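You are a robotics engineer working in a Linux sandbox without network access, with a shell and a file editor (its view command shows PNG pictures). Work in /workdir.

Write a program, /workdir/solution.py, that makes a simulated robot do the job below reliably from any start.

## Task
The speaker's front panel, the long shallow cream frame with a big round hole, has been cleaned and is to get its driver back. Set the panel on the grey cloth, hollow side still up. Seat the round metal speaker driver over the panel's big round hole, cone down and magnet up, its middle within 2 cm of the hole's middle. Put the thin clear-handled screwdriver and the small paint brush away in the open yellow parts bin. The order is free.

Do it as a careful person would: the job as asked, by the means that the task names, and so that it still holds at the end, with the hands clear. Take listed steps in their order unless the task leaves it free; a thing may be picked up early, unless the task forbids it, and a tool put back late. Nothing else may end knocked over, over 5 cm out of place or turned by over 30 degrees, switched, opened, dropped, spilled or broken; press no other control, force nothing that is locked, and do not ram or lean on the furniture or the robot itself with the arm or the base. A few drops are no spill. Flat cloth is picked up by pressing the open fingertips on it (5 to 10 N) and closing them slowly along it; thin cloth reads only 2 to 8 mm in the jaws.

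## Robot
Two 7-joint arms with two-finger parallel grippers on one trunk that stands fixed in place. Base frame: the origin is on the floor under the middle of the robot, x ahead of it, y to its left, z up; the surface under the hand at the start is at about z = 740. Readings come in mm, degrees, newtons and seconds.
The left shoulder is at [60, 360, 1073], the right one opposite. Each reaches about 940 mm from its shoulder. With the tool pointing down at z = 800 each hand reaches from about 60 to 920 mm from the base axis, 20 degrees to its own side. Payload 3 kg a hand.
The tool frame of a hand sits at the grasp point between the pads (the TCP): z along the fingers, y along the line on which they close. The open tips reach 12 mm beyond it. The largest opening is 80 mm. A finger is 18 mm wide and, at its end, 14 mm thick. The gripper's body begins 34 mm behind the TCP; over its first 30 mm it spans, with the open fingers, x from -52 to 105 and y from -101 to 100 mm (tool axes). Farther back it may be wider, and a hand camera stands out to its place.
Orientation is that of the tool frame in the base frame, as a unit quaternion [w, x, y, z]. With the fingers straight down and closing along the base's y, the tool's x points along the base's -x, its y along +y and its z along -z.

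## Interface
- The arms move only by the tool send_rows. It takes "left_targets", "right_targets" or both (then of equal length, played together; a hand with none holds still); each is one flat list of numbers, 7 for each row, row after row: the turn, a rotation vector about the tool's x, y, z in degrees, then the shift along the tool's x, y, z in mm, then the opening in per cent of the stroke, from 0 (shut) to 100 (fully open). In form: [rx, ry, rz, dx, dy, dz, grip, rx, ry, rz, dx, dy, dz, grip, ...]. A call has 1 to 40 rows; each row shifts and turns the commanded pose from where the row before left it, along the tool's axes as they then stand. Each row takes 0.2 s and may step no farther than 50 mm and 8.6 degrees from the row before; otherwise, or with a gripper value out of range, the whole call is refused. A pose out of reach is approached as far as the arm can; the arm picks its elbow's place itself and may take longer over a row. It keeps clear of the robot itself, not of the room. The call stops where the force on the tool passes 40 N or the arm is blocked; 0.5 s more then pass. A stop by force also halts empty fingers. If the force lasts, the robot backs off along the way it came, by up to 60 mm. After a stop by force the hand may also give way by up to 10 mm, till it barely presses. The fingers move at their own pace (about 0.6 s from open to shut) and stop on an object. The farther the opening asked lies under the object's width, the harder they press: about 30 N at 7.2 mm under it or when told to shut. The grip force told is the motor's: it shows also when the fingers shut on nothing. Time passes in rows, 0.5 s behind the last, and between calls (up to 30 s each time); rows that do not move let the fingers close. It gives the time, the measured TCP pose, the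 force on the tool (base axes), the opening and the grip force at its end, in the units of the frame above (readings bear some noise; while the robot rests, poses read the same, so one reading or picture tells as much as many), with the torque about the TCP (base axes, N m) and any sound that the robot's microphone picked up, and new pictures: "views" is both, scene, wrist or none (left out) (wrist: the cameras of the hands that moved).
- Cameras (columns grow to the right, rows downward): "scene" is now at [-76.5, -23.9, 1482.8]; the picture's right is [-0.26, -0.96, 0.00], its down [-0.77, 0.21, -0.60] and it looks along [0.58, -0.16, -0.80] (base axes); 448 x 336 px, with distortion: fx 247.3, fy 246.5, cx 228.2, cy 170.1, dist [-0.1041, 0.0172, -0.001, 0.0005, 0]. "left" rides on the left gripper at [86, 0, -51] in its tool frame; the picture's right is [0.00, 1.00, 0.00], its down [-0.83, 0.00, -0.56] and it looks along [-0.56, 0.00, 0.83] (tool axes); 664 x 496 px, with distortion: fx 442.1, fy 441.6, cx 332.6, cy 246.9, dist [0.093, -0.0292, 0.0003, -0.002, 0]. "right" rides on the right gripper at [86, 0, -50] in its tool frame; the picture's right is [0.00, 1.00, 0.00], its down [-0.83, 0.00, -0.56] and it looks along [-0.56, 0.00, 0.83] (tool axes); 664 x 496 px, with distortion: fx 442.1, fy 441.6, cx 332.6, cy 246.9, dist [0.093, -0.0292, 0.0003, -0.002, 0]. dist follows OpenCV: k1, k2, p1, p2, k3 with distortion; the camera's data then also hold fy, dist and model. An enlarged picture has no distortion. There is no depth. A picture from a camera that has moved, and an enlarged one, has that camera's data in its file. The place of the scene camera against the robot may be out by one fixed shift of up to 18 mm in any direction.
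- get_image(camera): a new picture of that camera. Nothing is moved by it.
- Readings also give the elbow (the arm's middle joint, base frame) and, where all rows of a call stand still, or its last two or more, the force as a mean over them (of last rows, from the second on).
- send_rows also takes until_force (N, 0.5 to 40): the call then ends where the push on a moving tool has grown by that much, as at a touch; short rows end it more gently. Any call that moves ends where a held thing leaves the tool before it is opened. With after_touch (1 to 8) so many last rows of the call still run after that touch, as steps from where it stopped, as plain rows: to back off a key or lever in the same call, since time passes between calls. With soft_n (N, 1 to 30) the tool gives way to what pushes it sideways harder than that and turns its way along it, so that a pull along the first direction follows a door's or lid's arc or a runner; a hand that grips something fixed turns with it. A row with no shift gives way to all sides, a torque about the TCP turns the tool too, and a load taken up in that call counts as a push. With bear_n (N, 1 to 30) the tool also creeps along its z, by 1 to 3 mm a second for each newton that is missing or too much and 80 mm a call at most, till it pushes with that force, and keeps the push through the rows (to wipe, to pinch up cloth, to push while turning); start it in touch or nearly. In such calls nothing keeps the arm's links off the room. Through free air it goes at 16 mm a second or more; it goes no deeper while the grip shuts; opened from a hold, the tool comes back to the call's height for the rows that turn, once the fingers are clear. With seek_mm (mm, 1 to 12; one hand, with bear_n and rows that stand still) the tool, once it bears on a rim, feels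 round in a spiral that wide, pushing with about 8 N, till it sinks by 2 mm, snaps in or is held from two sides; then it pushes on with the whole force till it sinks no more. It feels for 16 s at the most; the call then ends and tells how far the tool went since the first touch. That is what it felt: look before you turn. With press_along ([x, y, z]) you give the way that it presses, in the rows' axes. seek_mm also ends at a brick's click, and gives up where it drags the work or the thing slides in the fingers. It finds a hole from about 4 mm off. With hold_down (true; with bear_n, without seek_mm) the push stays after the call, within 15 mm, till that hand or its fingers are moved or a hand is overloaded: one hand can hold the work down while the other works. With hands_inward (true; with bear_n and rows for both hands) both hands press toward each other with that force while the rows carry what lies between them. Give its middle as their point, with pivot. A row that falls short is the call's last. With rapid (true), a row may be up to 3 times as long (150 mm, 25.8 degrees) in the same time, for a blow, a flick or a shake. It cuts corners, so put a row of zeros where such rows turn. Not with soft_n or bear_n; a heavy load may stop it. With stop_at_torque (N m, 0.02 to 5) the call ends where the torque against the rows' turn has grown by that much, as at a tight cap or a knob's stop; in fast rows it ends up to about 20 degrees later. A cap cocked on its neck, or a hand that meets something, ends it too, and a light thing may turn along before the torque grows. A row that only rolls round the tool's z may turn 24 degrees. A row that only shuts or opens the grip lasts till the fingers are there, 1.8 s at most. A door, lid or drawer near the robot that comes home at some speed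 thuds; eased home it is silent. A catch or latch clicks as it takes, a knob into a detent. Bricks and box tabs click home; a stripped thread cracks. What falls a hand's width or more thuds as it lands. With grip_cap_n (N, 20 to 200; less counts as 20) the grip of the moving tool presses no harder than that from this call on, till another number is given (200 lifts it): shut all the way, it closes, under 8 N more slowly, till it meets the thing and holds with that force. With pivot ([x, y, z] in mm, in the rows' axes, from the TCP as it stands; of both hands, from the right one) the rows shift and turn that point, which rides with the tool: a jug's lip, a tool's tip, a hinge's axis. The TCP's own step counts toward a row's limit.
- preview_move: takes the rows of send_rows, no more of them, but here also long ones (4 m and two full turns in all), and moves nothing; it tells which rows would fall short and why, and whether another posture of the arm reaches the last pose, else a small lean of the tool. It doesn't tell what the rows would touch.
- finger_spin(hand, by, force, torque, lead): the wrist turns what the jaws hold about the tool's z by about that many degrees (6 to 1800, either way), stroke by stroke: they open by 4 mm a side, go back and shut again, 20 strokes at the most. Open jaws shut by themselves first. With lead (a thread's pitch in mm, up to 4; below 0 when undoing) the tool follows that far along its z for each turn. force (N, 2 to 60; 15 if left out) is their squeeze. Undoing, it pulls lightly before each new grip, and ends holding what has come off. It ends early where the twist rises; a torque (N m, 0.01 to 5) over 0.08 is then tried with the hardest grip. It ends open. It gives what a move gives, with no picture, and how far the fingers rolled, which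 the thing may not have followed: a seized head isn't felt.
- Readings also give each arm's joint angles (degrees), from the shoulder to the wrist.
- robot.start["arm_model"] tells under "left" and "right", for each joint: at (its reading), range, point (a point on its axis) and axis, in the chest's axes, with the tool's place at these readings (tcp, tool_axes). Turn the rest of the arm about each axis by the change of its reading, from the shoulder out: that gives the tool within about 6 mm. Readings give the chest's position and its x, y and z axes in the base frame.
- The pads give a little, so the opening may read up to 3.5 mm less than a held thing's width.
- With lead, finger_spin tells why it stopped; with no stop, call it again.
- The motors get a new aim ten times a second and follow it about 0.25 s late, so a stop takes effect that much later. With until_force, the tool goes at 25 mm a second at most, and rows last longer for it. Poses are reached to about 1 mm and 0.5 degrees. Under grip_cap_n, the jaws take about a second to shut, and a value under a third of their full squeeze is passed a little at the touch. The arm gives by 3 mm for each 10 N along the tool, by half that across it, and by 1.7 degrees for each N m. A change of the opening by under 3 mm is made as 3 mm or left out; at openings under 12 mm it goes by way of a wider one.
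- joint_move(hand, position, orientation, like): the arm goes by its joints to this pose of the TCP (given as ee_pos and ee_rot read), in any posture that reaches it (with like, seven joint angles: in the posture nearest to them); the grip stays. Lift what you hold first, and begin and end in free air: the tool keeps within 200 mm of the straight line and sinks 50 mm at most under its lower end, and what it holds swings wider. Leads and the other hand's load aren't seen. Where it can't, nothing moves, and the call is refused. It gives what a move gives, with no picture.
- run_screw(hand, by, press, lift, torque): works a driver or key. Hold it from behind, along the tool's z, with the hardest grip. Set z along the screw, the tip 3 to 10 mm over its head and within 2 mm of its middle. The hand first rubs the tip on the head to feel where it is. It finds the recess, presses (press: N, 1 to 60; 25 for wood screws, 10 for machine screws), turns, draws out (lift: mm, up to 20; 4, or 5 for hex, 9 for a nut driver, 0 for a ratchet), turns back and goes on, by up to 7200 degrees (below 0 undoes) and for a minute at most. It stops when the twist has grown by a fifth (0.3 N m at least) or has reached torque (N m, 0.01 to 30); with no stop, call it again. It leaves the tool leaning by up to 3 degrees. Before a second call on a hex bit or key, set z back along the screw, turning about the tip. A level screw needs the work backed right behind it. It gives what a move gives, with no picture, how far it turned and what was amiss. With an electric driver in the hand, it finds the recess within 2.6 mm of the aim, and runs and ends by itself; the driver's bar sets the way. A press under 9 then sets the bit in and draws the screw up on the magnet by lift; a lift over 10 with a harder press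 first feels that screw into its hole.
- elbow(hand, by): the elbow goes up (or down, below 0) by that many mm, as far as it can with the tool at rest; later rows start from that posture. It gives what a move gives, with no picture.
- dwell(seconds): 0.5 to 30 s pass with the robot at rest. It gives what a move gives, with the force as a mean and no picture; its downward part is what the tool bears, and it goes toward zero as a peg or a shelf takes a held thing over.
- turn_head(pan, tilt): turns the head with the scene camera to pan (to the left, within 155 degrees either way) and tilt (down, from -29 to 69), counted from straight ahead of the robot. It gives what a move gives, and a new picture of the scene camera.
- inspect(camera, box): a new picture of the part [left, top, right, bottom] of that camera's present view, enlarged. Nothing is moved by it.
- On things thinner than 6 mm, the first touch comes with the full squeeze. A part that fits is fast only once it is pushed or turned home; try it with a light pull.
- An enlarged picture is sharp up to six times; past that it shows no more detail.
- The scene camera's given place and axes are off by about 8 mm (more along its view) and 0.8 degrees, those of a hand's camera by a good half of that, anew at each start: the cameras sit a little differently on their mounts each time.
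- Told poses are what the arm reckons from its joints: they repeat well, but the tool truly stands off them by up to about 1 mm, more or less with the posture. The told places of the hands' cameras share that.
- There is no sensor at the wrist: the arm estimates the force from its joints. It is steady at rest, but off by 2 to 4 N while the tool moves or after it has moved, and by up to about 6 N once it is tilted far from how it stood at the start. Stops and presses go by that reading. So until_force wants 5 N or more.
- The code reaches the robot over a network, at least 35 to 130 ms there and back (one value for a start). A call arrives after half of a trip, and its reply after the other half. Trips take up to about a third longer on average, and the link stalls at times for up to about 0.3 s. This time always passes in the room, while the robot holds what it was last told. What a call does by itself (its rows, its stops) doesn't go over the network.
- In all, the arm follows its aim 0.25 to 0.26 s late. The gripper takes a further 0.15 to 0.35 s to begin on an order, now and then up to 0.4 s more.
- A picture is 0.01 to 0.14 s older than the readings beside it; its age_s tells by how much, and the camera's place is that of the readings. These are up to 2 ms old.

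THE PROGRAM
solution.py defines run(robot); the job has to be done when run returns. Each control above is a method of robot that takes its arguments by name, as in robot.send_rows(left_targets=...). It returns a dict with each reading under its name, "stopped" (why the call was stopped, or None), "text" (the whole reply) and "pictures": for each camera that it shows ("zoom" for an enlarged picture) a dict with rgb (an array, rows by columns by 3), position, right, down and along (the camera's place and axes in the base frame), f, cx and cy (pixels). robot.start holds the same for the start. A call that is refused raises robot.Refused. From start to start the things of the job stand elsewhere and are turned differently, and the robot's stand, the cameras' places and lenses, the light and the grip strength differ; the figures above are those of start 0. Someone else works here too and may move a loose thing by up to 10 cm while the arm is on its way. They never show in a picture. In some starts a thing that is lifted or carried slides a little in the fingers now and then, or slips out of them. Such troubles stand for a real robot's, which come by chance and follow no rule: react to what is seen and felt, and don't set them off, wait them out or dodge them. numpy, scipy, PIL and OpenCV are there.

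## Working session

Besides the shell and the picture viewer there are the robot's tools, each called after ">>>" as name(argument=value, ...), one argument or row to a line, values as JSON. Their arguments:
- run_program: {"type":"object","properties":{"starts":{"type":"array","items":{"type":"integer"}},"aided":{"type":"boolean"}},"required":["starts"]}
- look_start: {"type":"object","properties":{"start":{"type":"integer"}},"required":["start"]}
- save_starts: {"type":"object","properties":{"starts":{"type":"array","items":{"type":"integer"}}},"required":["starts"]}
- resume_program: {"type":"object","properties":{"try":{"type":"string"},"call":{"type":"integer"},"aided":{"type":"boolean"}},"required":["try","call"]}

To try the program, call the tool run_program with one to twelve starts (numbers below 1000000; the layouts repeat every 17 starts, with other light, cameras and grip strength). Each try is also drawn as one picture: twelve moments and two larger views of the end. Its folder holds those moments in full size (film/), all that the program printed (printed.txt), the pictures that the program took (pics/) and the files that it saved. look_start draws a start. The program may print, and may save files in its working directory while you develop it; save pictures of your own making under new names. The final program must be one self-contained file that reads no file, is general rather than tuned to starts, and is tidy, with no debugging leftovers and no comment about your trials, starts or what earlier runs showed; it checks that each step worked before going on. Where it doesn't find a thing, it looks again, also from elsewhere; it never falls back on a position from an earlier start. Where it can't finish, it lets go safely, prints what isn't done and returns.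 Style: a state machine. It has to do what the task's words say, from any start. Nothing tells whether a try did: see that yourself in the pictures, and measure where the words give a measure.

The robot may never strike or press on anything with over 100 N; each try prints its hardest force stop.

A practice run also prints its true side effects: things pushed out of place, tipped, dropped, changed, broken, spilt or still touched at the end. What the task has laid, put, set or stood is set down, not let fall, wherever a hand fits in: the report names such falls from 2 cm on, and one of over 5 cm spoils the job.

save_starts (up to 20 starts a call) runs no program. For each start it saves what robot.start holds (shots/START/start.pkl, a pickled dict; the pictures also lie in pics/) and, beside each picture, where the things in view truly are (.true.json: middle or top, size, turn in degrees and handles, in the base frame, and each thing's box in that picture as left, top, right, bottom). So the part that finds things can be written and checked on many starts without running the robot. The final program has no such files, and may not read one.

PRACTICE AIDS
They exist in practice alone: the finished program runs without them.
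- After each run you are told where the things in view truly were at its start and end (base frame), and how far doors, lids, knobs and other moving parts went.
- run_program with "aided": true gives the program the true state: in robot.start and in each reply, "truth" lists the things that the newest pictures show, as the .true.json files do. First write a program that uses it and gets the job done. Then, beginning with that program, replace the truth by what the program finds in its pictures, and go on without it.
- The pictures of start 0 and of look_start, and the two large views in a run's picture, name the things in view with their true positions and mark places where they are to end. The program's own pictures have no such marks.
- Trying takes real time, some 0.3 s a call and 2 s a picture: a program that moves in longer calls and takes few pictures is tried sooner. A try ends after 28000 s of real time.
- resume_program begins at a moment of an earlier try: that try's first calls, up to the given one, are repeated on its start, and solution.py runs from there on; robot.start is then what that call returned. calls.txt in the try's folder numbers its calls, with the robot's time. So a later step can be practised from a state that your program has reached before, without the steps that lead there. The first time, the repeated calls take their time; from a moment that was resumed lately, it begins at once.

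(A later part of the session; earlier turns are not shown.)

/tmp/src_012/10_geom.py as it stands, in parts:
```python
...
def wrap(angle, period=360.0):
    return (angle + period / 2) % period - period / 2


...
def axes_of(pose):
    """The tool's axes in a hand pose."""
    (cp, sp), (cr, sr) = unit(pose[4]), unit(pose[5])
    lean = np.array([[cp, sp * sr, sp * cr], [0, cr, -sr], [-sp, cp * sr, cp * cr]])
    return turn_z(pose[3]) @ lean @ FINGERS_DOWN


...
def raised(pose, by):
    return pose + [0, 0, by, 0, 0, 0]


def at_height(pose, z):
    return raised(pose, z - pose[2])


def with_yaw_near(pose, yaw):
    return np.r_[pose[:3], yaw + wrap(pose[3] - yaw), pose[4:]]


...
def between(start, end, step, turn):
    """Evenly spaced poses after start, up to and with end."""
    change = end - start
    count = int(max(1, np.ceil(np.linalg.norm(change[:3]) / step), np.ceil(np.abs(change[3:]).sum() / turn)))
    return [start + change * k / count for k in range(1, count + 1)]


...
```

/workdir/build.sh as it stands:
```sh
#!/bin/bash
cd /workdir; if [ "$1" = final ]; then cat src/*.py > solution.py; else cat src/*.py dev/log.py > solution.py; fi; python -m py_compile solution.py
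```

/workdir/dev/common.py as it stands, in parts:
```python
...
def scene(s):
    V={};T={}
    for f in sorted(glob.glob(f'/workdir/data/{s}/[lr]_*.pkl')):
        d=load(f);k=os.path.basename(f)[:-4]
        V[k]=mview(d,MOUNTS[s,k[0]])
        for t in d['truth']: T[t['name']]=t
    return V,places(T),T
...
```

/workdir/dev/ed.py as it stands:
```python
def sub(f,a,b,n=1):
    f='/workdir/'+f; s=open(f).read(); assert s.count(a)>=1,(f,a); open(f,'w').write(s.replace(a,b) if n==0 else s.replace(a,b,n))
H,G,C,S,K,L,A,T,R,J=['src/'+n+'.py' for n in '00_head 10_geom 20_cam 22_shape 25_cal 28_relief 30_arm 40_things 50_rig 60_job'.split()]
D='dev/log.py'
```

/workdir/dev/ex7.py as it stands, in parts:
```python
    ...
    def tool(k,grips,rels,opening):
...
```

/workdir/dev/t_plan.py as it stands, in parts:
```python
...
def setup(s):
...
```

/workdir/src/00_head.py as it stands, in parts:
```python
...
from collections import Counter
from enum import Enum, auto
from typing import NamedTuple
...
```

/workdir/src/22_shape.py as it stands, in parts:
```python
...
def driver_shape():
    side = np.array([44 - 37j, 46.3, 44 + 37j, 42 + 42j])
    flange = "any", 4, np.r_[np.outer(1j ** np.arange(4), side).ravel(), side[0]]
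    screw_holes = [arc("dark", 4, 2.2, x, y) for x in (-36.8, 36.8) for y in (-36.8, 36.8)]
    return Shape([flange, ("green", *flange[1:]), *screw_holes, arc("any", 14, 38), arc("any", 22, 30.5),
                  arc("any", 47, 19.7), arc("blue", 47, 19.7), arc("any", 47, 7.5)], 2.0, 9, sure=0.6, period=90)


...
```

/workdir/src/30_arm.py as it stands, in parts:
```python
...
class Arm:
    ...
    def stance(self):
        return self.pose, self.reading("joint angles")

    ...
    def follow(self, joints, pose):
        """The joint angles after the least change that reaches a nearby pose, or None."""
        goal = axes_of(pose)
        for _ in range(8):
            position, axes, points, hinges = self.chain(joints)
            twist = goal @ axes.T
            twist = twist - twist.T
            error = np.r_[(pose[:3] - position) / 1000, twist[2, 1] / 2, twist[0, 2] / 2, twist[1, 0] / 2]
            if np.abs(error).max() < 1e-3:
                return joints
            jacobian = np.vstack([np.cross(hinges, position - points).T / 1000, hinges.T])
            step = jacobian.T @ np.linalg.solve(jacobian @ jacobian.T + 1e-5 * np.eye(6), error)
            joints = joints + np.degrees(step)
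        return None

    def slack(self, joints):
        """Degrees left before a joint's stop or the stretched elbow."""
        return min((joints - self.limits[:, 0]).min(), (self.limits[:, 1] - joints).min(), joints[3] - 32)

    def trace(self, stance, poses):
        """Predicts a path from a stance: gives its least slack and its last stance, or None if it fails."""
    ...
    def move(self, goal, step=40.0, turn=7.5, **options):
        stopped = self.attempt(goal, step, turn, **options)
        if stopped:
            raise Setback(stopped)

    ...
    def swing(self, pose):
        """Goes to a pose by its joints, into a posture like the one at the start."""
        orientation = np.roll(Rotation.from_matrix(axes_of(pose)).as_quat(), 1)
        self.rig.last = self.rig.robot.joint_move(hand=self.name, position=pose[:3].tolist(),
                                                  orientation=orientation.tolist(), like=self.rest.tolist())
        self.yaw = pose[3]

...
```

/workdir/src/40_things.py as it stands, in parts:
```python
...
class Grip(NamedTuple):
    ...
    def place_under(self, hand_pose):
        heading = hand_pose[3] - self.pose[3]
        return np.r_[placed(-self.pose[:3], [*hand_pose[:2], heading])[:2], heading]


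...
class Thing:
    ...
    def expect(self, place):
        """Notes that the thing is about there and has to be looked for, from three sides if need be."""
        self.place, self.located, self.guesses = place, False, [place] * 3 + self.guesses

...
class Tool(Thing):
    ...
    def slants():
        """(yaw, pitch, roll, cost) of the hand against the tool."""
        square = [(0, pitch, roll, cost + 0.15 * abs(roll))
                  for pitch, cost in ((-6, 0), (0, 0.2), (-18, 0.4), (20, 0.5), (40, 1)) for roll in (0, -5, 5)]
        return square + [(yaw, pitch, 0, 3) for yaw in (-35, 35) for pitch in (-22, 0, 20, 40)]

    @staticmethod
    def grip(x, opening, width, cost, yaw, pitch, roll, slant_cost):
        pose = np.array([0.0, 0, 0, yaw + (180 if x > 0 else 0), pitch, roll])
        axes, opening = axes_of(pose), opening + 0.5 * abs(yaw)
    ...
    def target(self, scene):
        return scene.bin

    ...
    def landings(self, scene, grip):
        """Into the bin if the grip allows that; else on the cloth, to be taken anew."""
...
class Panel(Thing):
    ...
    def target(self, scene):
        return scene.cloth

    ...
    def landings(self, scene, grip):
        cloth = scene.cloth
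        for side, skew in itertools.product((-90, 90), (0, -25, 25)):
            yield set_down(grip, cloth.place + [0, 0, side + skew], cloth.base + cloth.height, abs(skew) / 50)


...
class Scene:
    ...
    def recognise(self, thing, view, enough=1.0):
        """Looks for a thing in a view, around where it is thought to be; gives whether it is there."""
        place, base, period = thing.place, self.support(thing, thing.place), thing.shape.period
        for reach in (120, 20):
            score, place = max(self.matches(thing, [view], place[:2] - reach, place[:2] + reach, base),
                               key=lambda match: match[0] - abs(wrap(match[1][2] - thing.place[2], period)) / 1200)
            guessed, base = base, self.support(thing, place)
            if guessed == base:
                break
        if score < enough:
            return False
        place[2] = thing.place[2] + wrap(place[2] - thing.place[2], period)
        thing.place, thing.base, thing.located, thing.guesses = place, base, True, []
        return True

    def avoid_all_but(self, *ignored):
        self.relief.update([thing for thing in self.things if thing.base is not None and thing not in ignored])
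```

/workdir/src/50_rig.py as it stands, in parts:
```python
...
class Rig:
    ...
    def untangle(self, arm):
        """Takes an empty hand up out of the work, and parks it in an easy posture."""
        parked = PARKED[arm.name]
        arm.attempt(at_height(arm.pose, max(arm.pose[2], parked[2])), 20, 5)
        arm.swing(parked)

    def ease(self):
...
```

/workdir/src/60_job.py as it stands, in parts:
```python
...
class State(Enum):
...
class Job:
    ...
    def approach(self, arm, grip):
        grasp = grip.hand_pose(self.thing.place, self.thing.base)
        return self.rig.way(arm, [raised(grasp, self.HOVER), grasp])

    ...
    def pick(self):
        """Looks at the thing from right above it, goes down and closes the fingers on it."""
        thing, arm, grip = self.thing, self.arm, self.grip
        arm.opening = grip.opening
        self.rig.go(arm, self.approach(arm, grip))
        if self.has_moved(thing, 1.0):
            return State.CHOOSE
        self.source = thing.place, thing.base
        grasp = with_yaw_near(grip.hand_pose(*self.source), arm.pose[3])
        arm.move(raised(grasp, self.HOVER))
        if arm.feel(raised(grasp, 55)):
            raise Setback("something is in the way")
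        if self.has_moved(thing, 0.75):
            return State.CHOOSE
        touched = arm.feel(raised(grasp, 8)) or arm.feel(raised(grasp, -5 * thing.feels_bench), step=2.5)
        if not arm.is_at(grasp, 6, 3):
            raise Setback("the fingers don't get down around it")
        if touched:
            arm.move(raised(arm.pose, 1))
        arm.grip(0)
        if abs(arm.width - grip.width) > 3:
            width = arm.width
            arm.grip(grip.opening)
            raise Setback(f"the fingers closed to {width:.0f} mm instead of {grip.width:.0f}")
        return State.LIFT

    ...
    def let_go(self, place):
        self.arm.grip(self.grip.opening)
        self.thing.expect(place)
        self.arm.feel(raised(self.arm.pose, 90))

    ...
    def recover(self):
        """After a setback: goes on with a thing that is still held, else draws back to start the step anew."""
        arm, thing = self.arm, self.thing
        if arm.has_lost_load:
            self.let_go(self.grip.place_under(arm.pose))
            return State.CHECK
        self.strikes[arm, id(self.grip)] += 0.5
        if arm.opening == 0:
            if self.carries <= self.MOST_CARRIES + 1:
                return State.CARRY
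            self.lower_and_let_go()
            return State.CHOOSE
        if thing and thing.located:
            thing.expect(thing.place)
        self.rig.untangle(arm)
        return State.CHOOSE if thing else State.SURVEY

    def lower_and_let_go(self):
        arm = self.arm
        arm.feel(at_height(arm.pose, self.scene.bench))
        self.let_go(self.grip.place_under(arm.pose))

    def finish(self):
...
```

```bash
cd /workdir && sed -n '/PLAN brush/,/PLAN panel/p' runs/018_start2/log.txt | grep -v "w=79\|w=80" | head -24 | cut -c1-160; echo; grep -n "held\|grip 0\|plan " runs/018_start1/log.txt | cut -c1-120 | head -18; grep -n "see panel\|see driver" runs/018_start2/log.txt runs/018_start6/log.txt | cut -c1-120
```

```text
== PLAN brush t=171
   plan left 46 -0 14 180 -6 0
== PICK brush t=171
      l move (461 229 908 -183 -6 0) e=(-0.4 -0.2 0.8) w=41.9 F=(-1 -0 1) q=(31 -3 -14 148 1 40 -166) dq=1 
      l feel (461 229 884 -183 -6 0) e=(-0.0 -0.4 -0.9) w=41.9 F=(-0 -0 1) q=(31 1 -13 148 3 36 -168) dq=0 
   v23 see brush True 1.50 (414.7 231.0 356.8) / 0.71 (348.7 281.7 192.7)
      l move (461 228 884 -183 -6 0) e=(0.6 0.5 0.4) w=41.9 F=(0 -1 1) q=(31 1 -13 148 3 36 -168) dq=0 
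      l feel (461 228 809 -183 -6 0) e=(0.6 0.4 -0.4) w=41.9 F=(-0 -1 1) q=(34 14 -15 148 12 25 -175) dq=4 
   v24 see brush True 1.47 (414.0 231.3 356.8) / 0.70 (500.0 180.3 191.5)
      l feel (461 228 762 -183 -6 0) e=(-0.4 0.7 0.7) w=41.9 F=(-1 -0 0) q=(31 22 -10 146 17 19 -179) dq=2 
      l feel (461 228 749 -183 -6 0) e=(-0.5 0.1 3.5) w=41.9 F=(-1 -1 1) q=(29 24 -8 145 19 18 -180) dq=1 STOP the force on the tool changed by as much as was a
      l move (460 228 754 -183 -6 0) e=(-0.3 0.0 0.1) w=41.9 F=(-2 -1 0) q=(29 24 -8 145 19 18 -180) dq=0 
      l grip 0 -> 24.5 f=24 z=753.7 
      l grip 42 -> 42.5 f=0 z=753.7 
   !! Setback the fingers closed to 24 mm instead of 18
== RECOVER brush t=188
      l move (460 228 1130 -183 -6 0) e=(1.3 -1.5 0.2) w=42.5 F=(-2 0 -1) q=(33 -21 -14 130 -3 76 -162) dq=4 
      l swing from z=1130 q=(21 -39 -46 134 -27 76 -12) 
== LOCATE brush t=197
   v25 see brush True 1.54 (505.0 227.7 358.3) / 0.79 (317.0 330.0 197.0)
== PLAN brush t=206
   plan left -44 0 14 0 -6 0
== PICK brush t=206
      l move (461 229 884 -2 -6 0) e=(0.2 0.0 0.5) w=45.9 F=(-1 -1 0) q=(37 -2 -20 156 -6 20 21) dq=1 

33:   plan left 31 -0 14 180 -6 0
43:      l grip 0 -> 10.1 f=30 z=754.4 
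68:   plan left 31 -0 14 180 -6 0
79:      l grip 0 -> 10.1 f=28 z=757.1 
101:   plan left 31 -0 14 180 -6 0
112:      l grip 0 -> 10.1 f=29 z=757.3 
136:   plan left -44 0 14 0 -6 0
147:      l grip 0 -> 24.2 f=30 z=754.0 
152:      l move (415 184 860 -90 -6 0) e=(280.7 106.9 -0.5) w=0.0 F=(-2 1 -1) q=(-18 36 25 103 -13 48 -121) dq=55 STOP 
168:   plan left -47 -1 18 0 -18 5
178:      l grip 0 -> 22.3 f=29 z=760.0 
180:      l move (727 300 835 -129 -18 6) e=(-0.5 0.2 -53.2) w=0.0 F=(-0 1 -1) q=(-20 51 26 91 -4 49 -127) dq=6 STOP the
196:   plan left -47 -1 18 0 -18 5
207:      l grip 0 -> 24.2 f=30 z=758.2 
211:      l move (732 298 1005 -129 -18 5) e=(-1.0 -0.5 -93.3) w=0.0 F=(-1 0 -2) q=(-22 39 28 90 -0 61 -126) dq=10 STOP 
226:   plan left -46 0 15 0 -18 0
237:      l grip 0 -> 23.9 f=30 z=755.5 
258:   plan left -96 -14 41 98 0 0
runs/018_start2/log.txt:156:   v31 see panel True 1.28 (374.8 -438.4 0.0) / 1.05 (390.0 -438.0 180.2)
runs/018_start2/log.txt:159:   v32 see panel True 0.99 (374.8 -436.4 0.2) / 0.78 (375.2 -435.2 180.0)
runs/018_start2/log.txt:178:   v33 see panel True 1.53 (366.4 40.9 86.9) / 1.09 (366.4 40.9 266.9)
runs/018_start2/log.txt:184:   v34 see driver True 1.56 (351.7 -287.7 18.9) / 0.31 (473.7 -365.0 44.2)
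runs/018_start2/log.txt:187:   v35 see driver True 1.47 (350.7 -287.7 18.5) / 0.71 (363.7 -283.7 19.4)
runs/018_start2/log.txt:198:   v36 see panel True 1.27 (365.2 40.9 86.7) / 1.09 (366.0 40.9 266.9)
runs/018_start2/log.txt:210:   v37 see panel True 1.36 (366.8 40.5 86.9) / 1.14 (366.4 40.5 266.9)
runs/018_start2/log.txt:211:   v37 see driver True 1.18 (366.0 47.6 357.0) / 0.62 (374.3 46.6 88.8)
runs/018_start6/log.txt:110:   v24 see panel True 1.30 (336.8 -408.0 173.5) / 1.08 (321.2 -406.0 353.7)
runs/018_start6/log.txt:113:   v25 see panel True 1.18 (337.2 -407.2 172.8) / 1.16 (321.2 -405.2 353.0)
runs/018_start6/log.txt:127:   v26 see panel False 0.00 (212.4 -532.5 -2.8) / 0.00 (212.4 -532.5 177.2)
runs/018_start6/log.txt:131:   v27 see panel True 1.45 (335.2 -407.7 172.4) / 0.96 (335.6 -408.1 352.6)
runs/018_start6/log.txt:137:   v28 see panel True 1.44 (334.8 -407.3 172.6) / 1.25 (319.2 -405.3 352.3)
runs/018_start6/log.txt:140:   v29 see panel True 1.30 (334.8 -407.3 172.4) / 1.14 (319.2 -405.3 352.5)
runs/018_start6/log.txt:160:   v30 see panel True 1.43 (365.6 91.5 86.9) / 1.03 (365.6 91.5 266.9)
runs/018_start6/log.txt:169:   v31 see driver True 1.52 (358.7 -238.3 7.5) / 0.35 (382.7 -235.0 4.1)
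runs/018_start6/log.txt:172:   v32 see driver True 1.41 (358.7 -238.0 7.5) / 0.63 (373.0 -236.3 -0.9)
runs/018_start6/log.txt:182:   v33 see panel True 1.19 (364.8 92.3 86.4) / 1.06 (366.4 92.7 267.4)
runs/018_start6/log.txt:194:   v34 see panel True 1.23 (366.0 92.3 86.9) / 1.05 (366.0 92.3 266.9)
runs/018_start6/log.txt:195:   v34 see driver True 1.03 (366.0 99.6 353.9) / 0.41 (382.3 178.3 87.0)
```

```bash
cd /workdir && sed -n '100,128p' runs/018_start1/log.txt | grep "move\|feel" | cut -c1-135 | tail -12; cd dev; python - <<'E'
from t_plan import *
job=setup(1); sc=job.scene; rig=job.rig; thing=job.thing=sc.work[0]; sc.avoid_all_but(thing)
g=thing.grips[0]
for arm in rig.arms:
    w=job.approach(arm,g); print(arm.name,w and w.stance[1].round())
    if not w: continue
    for L in list(thing.landings(sc,g))[:2]:
        short=wrap(L.poses[0][3]-w.stance[0][3])
        for spin in (short,short-np.copysign(360,short)):
            wound=[with_yaw_near(p,w.stance[0][3]+spin) for p in L.poses]
            start,q=w.stance; o=[]
            for pose in [at_height(start,960),*wound]:
                for pt in between(start,pose,70,20):
                    q=arm.follow(q,pt) if q is not None else None
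                start=pose; o.append(None if q is None else q.round().astype(int).tolist())
            print('  ',round(spin),wound[-1].round(),o[1],o[3],o[-1])
E
```

```text
      l feel (384 140 752 -0 -6 0) e=(0.3 -0.8 4.0) w=25.5 F=(-0 1 1) q=(33 22 -7 152 -50 -0 77) dq=1 STOP the force on the tool change
      l move (385 140 757 0 -6 -0) e=(-0.2 0.1 -0.6) w=25.5 F=(-0 1 0) q=(33 22 -7 153 -50 0 77) dq=0 
      l move (384 140 832 0 -6 -0) e=(-0.3 0.6 -0.4) w=10.1 F=(0 1 -2) q=(14 5 17 160 -24 11 54) dq=4 
      l move (384 140 965 0 -6 -0) e=(-0.4 -0.2 0.8) w=10.1 F=(-0 1 -2) q=(19 -21 17 158 4 37 33) dq=13 
      l move (777 102 965 -234 22 0) e=(0.4 -0.2 0.8) w=9.9 F=(-1 0 -1) q=(-14 43 40 88 -19 39 -207) dq=-1 
      l feel (777 102 962 -234 22 0) e=(0.0 -0.9 0.3) w=9.9 F=(-1 1 -0) q=(-14 44 41 88 -21 40 -206) dq=2 
      l move (777 101 965 -234 22 0) e=(0.1 0.1 -0.2) w=9.9 F=(-0 1 -2) q=(-16 45 43 88 -22 41 -206) dq=2 
      l move (777 102 965 -234 22 0) e=(-0.3 1.1 -0.2) w=9.9 F=(-1 0 0) q=(-17 45 44 88 -24 40 -204) dq=2 
      l feel (777 102 962 -234 22 0) e=(0.1 -0.6 0.4) w=9.9 F=(-0 0 0) q=(-16 45 44 88 -24 40 -204) dq=0 
      l feel (781 97 947 -234 24 0) e=(0.1 0.4 -0.5) w=9.9 F=(-1 0 0) q=(-18 49 46 88 -29 38 -202) dq=4 
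      l feel (781 97 812 -234 22 0) e=(-0.2 -0.3 -0.5) w=9.9 F=(-1 0 0) q=(-12 61 38 84 -34 30 -201) dq=0 
      l feel (783 95 789 -234 20 0) e=(0.2 0.2 0.3) w=9.7 F=(-2 2 1) q=(-10 64 37 80 -35 32 -201) dq=0 
right None
left [ 32.  36.  11. 123.  -1.  22. -89.]
   -104 [ 782.   95.  789. -234.   20.    0.] [-5, 39, 28, 89, -6, 38, -215] [-1, 55, 23, 86, -9, 26, -216] [2, 58, 22, 82, -10, 27, -215]
   256 [782.  95. 789. 126.  20.   0.] [34, 38, -20, 87, 37, 44, 122] [31, 53, -14, 83, 44, 33, 115] [31, 56, -15, 80, 43, 34, 117]
   76 [754. 133. 789. -54.  20.   0.] None None None
   -284 [ 754.  133.  789. -414.   20.    0.] None None None
```

```bash
cd /workdir/dev && python - <<'E'
from ed import *
sub(A,'''        """The joint angles after the least change that reaches a nearby pose, or None."""
        goal = axes_of(pose)
        for _ in range(8):''','''        """The joint angles after the least change that reaches a nearby pose short of their stops, or None."""
        goal = axes_of(pose)
        low, high = np.minimum(joints, self.limits[:, 0] + 5), np.maximum(joints, self.limits[:, 1] - 5)
        free = np.ones(7, bool)
        for _ in range(8):''')
sub(A,'''.T / 1000, hinges.T])
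            step = jacobian.T @ np.linalg.solve(jacobian @ jacobian.T + 1e-5 * np.eye(6), error)
            joints = joints + np.degrees(step)
''','''.T / 1000, hinges.T]) * free
            wanted = joints + np.degrees(jacobian.T @ np.linalg.solve(jacobian @ jacobian.T + 1e-5 * np.eye(6), error))
            joints = np.clip(wanted, low, high)
            free &= joints == wanted
''')
sub(A,'''        """Degrees left before a joint's stop or the stretched elbow."""
        return min((joints - self.limits[:, 0]).min(), (self.limits[:, 1] - joints).min(), joints[3] - 32)''','''        """Degrees left before a joint's stop, the stretched elbow or the elbow that lies out flat."""
        return min(*joints - self.limits[:, 0], *self.limits[:, 1] - joints, joints[3] - 32, 80 - abs(joints[2]))''')
sub(T,'''        """(yaw, pitch, roll, cost) of the hand against the tool."""
        square = [(0, pitch, roll, cost + 0.15 * abs(roll))
                  for pitch, cost in ((-6, 0), (0, 0.2), (-18, 0.4), (20, 0.5), (40, 1)) for roll in (0, -5, 5)]
        return square + [(yaw, pitch, 0, 3) for yaw in (-35, 35) for pitch in (-22, 0, 20, 40)]

    @staticmethod
    def grip(x, opening, width, cost, yaw, pitch, roll, slant_cost):
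        pose = np.array([0.0, 0, 0, yaw + (180 if x > 0 else 0), pitch, roll])''','''        """(yaw, pitch, cost) of the hand against the tool."""
        square = [(0, -6, 0), (0, 0, 0.2), (0, -18, 0.4), (0, 20, 0.5), (0, 40, 1)]
        return square + [(yaw, pitch, 1 + abs(yaw) / 15) for yaw in (-35, -15, 15, 35) for pitch in (-22, 0, 20, 40)]

    @staticmethod
    def grip(x, opening, width, cost, yaw, pitch, slant_cost):
        pose = np.array([0.0, 0, 0, yaw + (180 if x > 0 else 0), pitch, 0])''')
sub(T,"period)) / 1200)","period)) / 600)")
sub(S,"2.0, 9, sure=0.6, period=90","2.0, 9, sure=0.55, period=90")
sub(J,'''        if touched:
            arm.move(raised(arm.pose, 1))
''','''        if touched and thing.base > self.scene.bench:
            arm.move(raised(arm.pose, 1))
''')
E
python - <<'E'
from t_plan import *
job=setup(1); arm=job.rig.arms[1]
print(arm.trace((np.array([384,140,965,0,-6,0.]),np.array([19,-21,17,158,4,37,33.])),[np.array([777,102,965,-234,22,0.])]))
E
(python t_plan.py 0 1 2 3 4 5 6 7 8 > /tmp/p1.txt & python t_plan.py 9 10 11 12 13 14 15 16 > /tmp/p2.txt; wait; cat /tmp/p1.txt /tmp/p2.txt | sed 's/c0.0<>//g;s/,0\]/]/g')
```

```text
(np.float64(5.0), (array([ 777.,  102.,  965., -234.,   22.,    0.]), array([ -17.52602299,   45.91438771,   45.27843768,   87.73098779,  -25.54117748,   40.85029561, -204.        ])))
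0 scr l x31,[180,-6] /0.5/0.0 | bru l x46,[180,-6] /1.3/1.2 | pan l x-96,[-82,0] /1.2/0.4 | dri l x0,[90,0] /0.2/0.2
1 scr l x31,[180,-6] /0.5/1.3 | bru l x-44,[0,-6] /0.2/1.4 | pan l x-96,[98,0] /1.2/0.4 | dri l x0,[180,0] /0.4/0.4
ul 2 scr l x31,[180,-6] /0.7/0.1 | bru l x46,[180,-6] /0.1/0.1 | pan l x-96,[98,15] /2.1/0.4 | dri l x0,[0,0] /1.3/0.2
3 scr l x31,[180,-6] /0.5/0.2 | bru l x46,[180,-6] /0.4/0.3 | pan l x-96,[98,0] /1.2/0.4 | dri l x0,[0,0] /0.3/0.3
4 scr l x31,[180,-6] /0.5/0.1 | bru l x41,[180,20] /0.3/6.7 | bru l x-44,[0,-6] /0.2/0.0 | pan r x-96,[-82,15] /0.9/0.6 | dri r x0,[0,0] /0.5/0.6
ul 5 scr l x31,[180,-6] /0.5/0.2 | bru l x48,[180,-18] /0.3/0.0 | pan l x-96,[98,30] /1.9/0.4 | dri r x0,[0,0] /0.6/0.3
6 scr l x31,[180,-6] /0.5/0.1 | bru l x45,[180,0] c2.4<9subw>/0.5/0.1 | pan r x-96,[-82,0] /0.8/0.5 | dri l x0,[0,0] /1.0/0.2
ul 7 scr l x31,[180,-6] /0.5/0.7 | bru l x41,[180,20] c0.2<14bin>/0.2/6.8 | bru l x46,[180,-6] /0.3/0.3 | pan r x8,[0,0] c0.0<0driv>/0.6/0.4 | dri r x0,[90,0] /0.2/0.2
8 scr l x31,[180,-6] /0.5/0.1 | bru l x48,[180,-18] c1.4<>/1.1/0.7 | pan r x-96,[-82,30] c0.2<>/0.8/0.4 | dri r x0,[180,0] /0.0/0.2
ul 9 scr l x31,[180,-6] /0.5/0.1 | bru l x46,[180,-6] /0.6/0.5 | pan r x-96,[-82,30] c0.1<>/0.8/0.4 | dri r x0,[0,0] /0.1/0.2
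ul 10 scr l x31,[180,-6] /0.5/0.2 | bru l x-44,[0,-6] /0.9/0.8 | pan l x-96,[-82,-15] /1.7/0.4 | dri l x0,[180,0] /0.6/0.3
11 scr l x31,[180,-6] /0.5/0.2 | bru l x46,[180,-6] /0.2/0.1 | pan l x-96,[-82,0] /1.1/0.4 | dri l x0,[180,0] /0.3/0.2
ul 12 scr l x30,[180,0] c0.2<12bin>/0.5/0.1 | bru l x45,[180,0] c0.1<11bin>/0.4/0.3 | pan l x-96,[-82,0] /1.2/0.4 | dri r x0,[0,0] /0.5/0.1
13 scr l x31,[180,-6] /0.5/0.1 | bru l x36,[165,40] c0.2<8bin>/0.1/6.7 | bru l x46,[180,-6] /0.3/0.2 | pan r x8,[0,0] /0.6/0.4 | dri r x0,[270,0] /0.3/0.7
ul 14 scr l x31,[180,-6] /0.5/0.1 | bru l x-43,[0,0] c2.4<11subw>/0.7/0.3 | pan r x-96,[-82,30] c0.2<>/0.8/0.4 | dri r x0,[270,0] /0.0/0.2
15 scr l x31,[180,-6] /0.5/0.2 | bru l x-43,[0,0] c5.7<6subw>/0.9/0.5 | pan l x-96,[98,0] /1.2/0.4 | dri l x0,[0,0] /0.2/0.3
16 scr l x31,[180,-6] /0.5/0.2 | bru l x46,[180,-6] /0.5/0.4 | pan r x-96,[-82,0] /0.8/0.4 | dri r x0,[270,0] /0.0/0.4
```

```bash
cd /workdir/dev && python - <<'E'
from ed import *
sub(R,'''        arm.swing(parked)
''','''        for pose in (np.r_[(arm.pose[:2] + parked[:2]) / 2, parked[2:]], parked):
            with suppress(self.robot.Refused):
                arm.swing(pose)
''')
sub(H,"from enum import","from contextlib import suppress\nfrom enum import")
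sub(J,'''        if arm.has_lost_load:
            self.let_go(self.grip.place_under(arm.pose))
            return State.CHECK
        self.strikes[arm, id(self.grip)] += 0.5
''','''        self.strikes[arm, id(self.grip)] += 0.5
        if arm.has_lost_load:
            self.let_go(self.grip.place_under(arm.pose))
            return State.CHECK
''')
sub(J,'''        if thing and thing.located:
            thing.expect(thing.place)
        self.rig.untangle(arm)
        return State.CHOOSE if thing else State.SURVEY
''','''        self.rig.untangle(arm)
        if thing is None:
            return State.SURVEY
        for doubtful in (thing, thing.target(self.scene)):
            if doubtful.located:
                doubtful.expect(doubtful.place)
        return State.CHOOSE
''')
E
cd ..; ./build.sh
```

```text
(no output)
```

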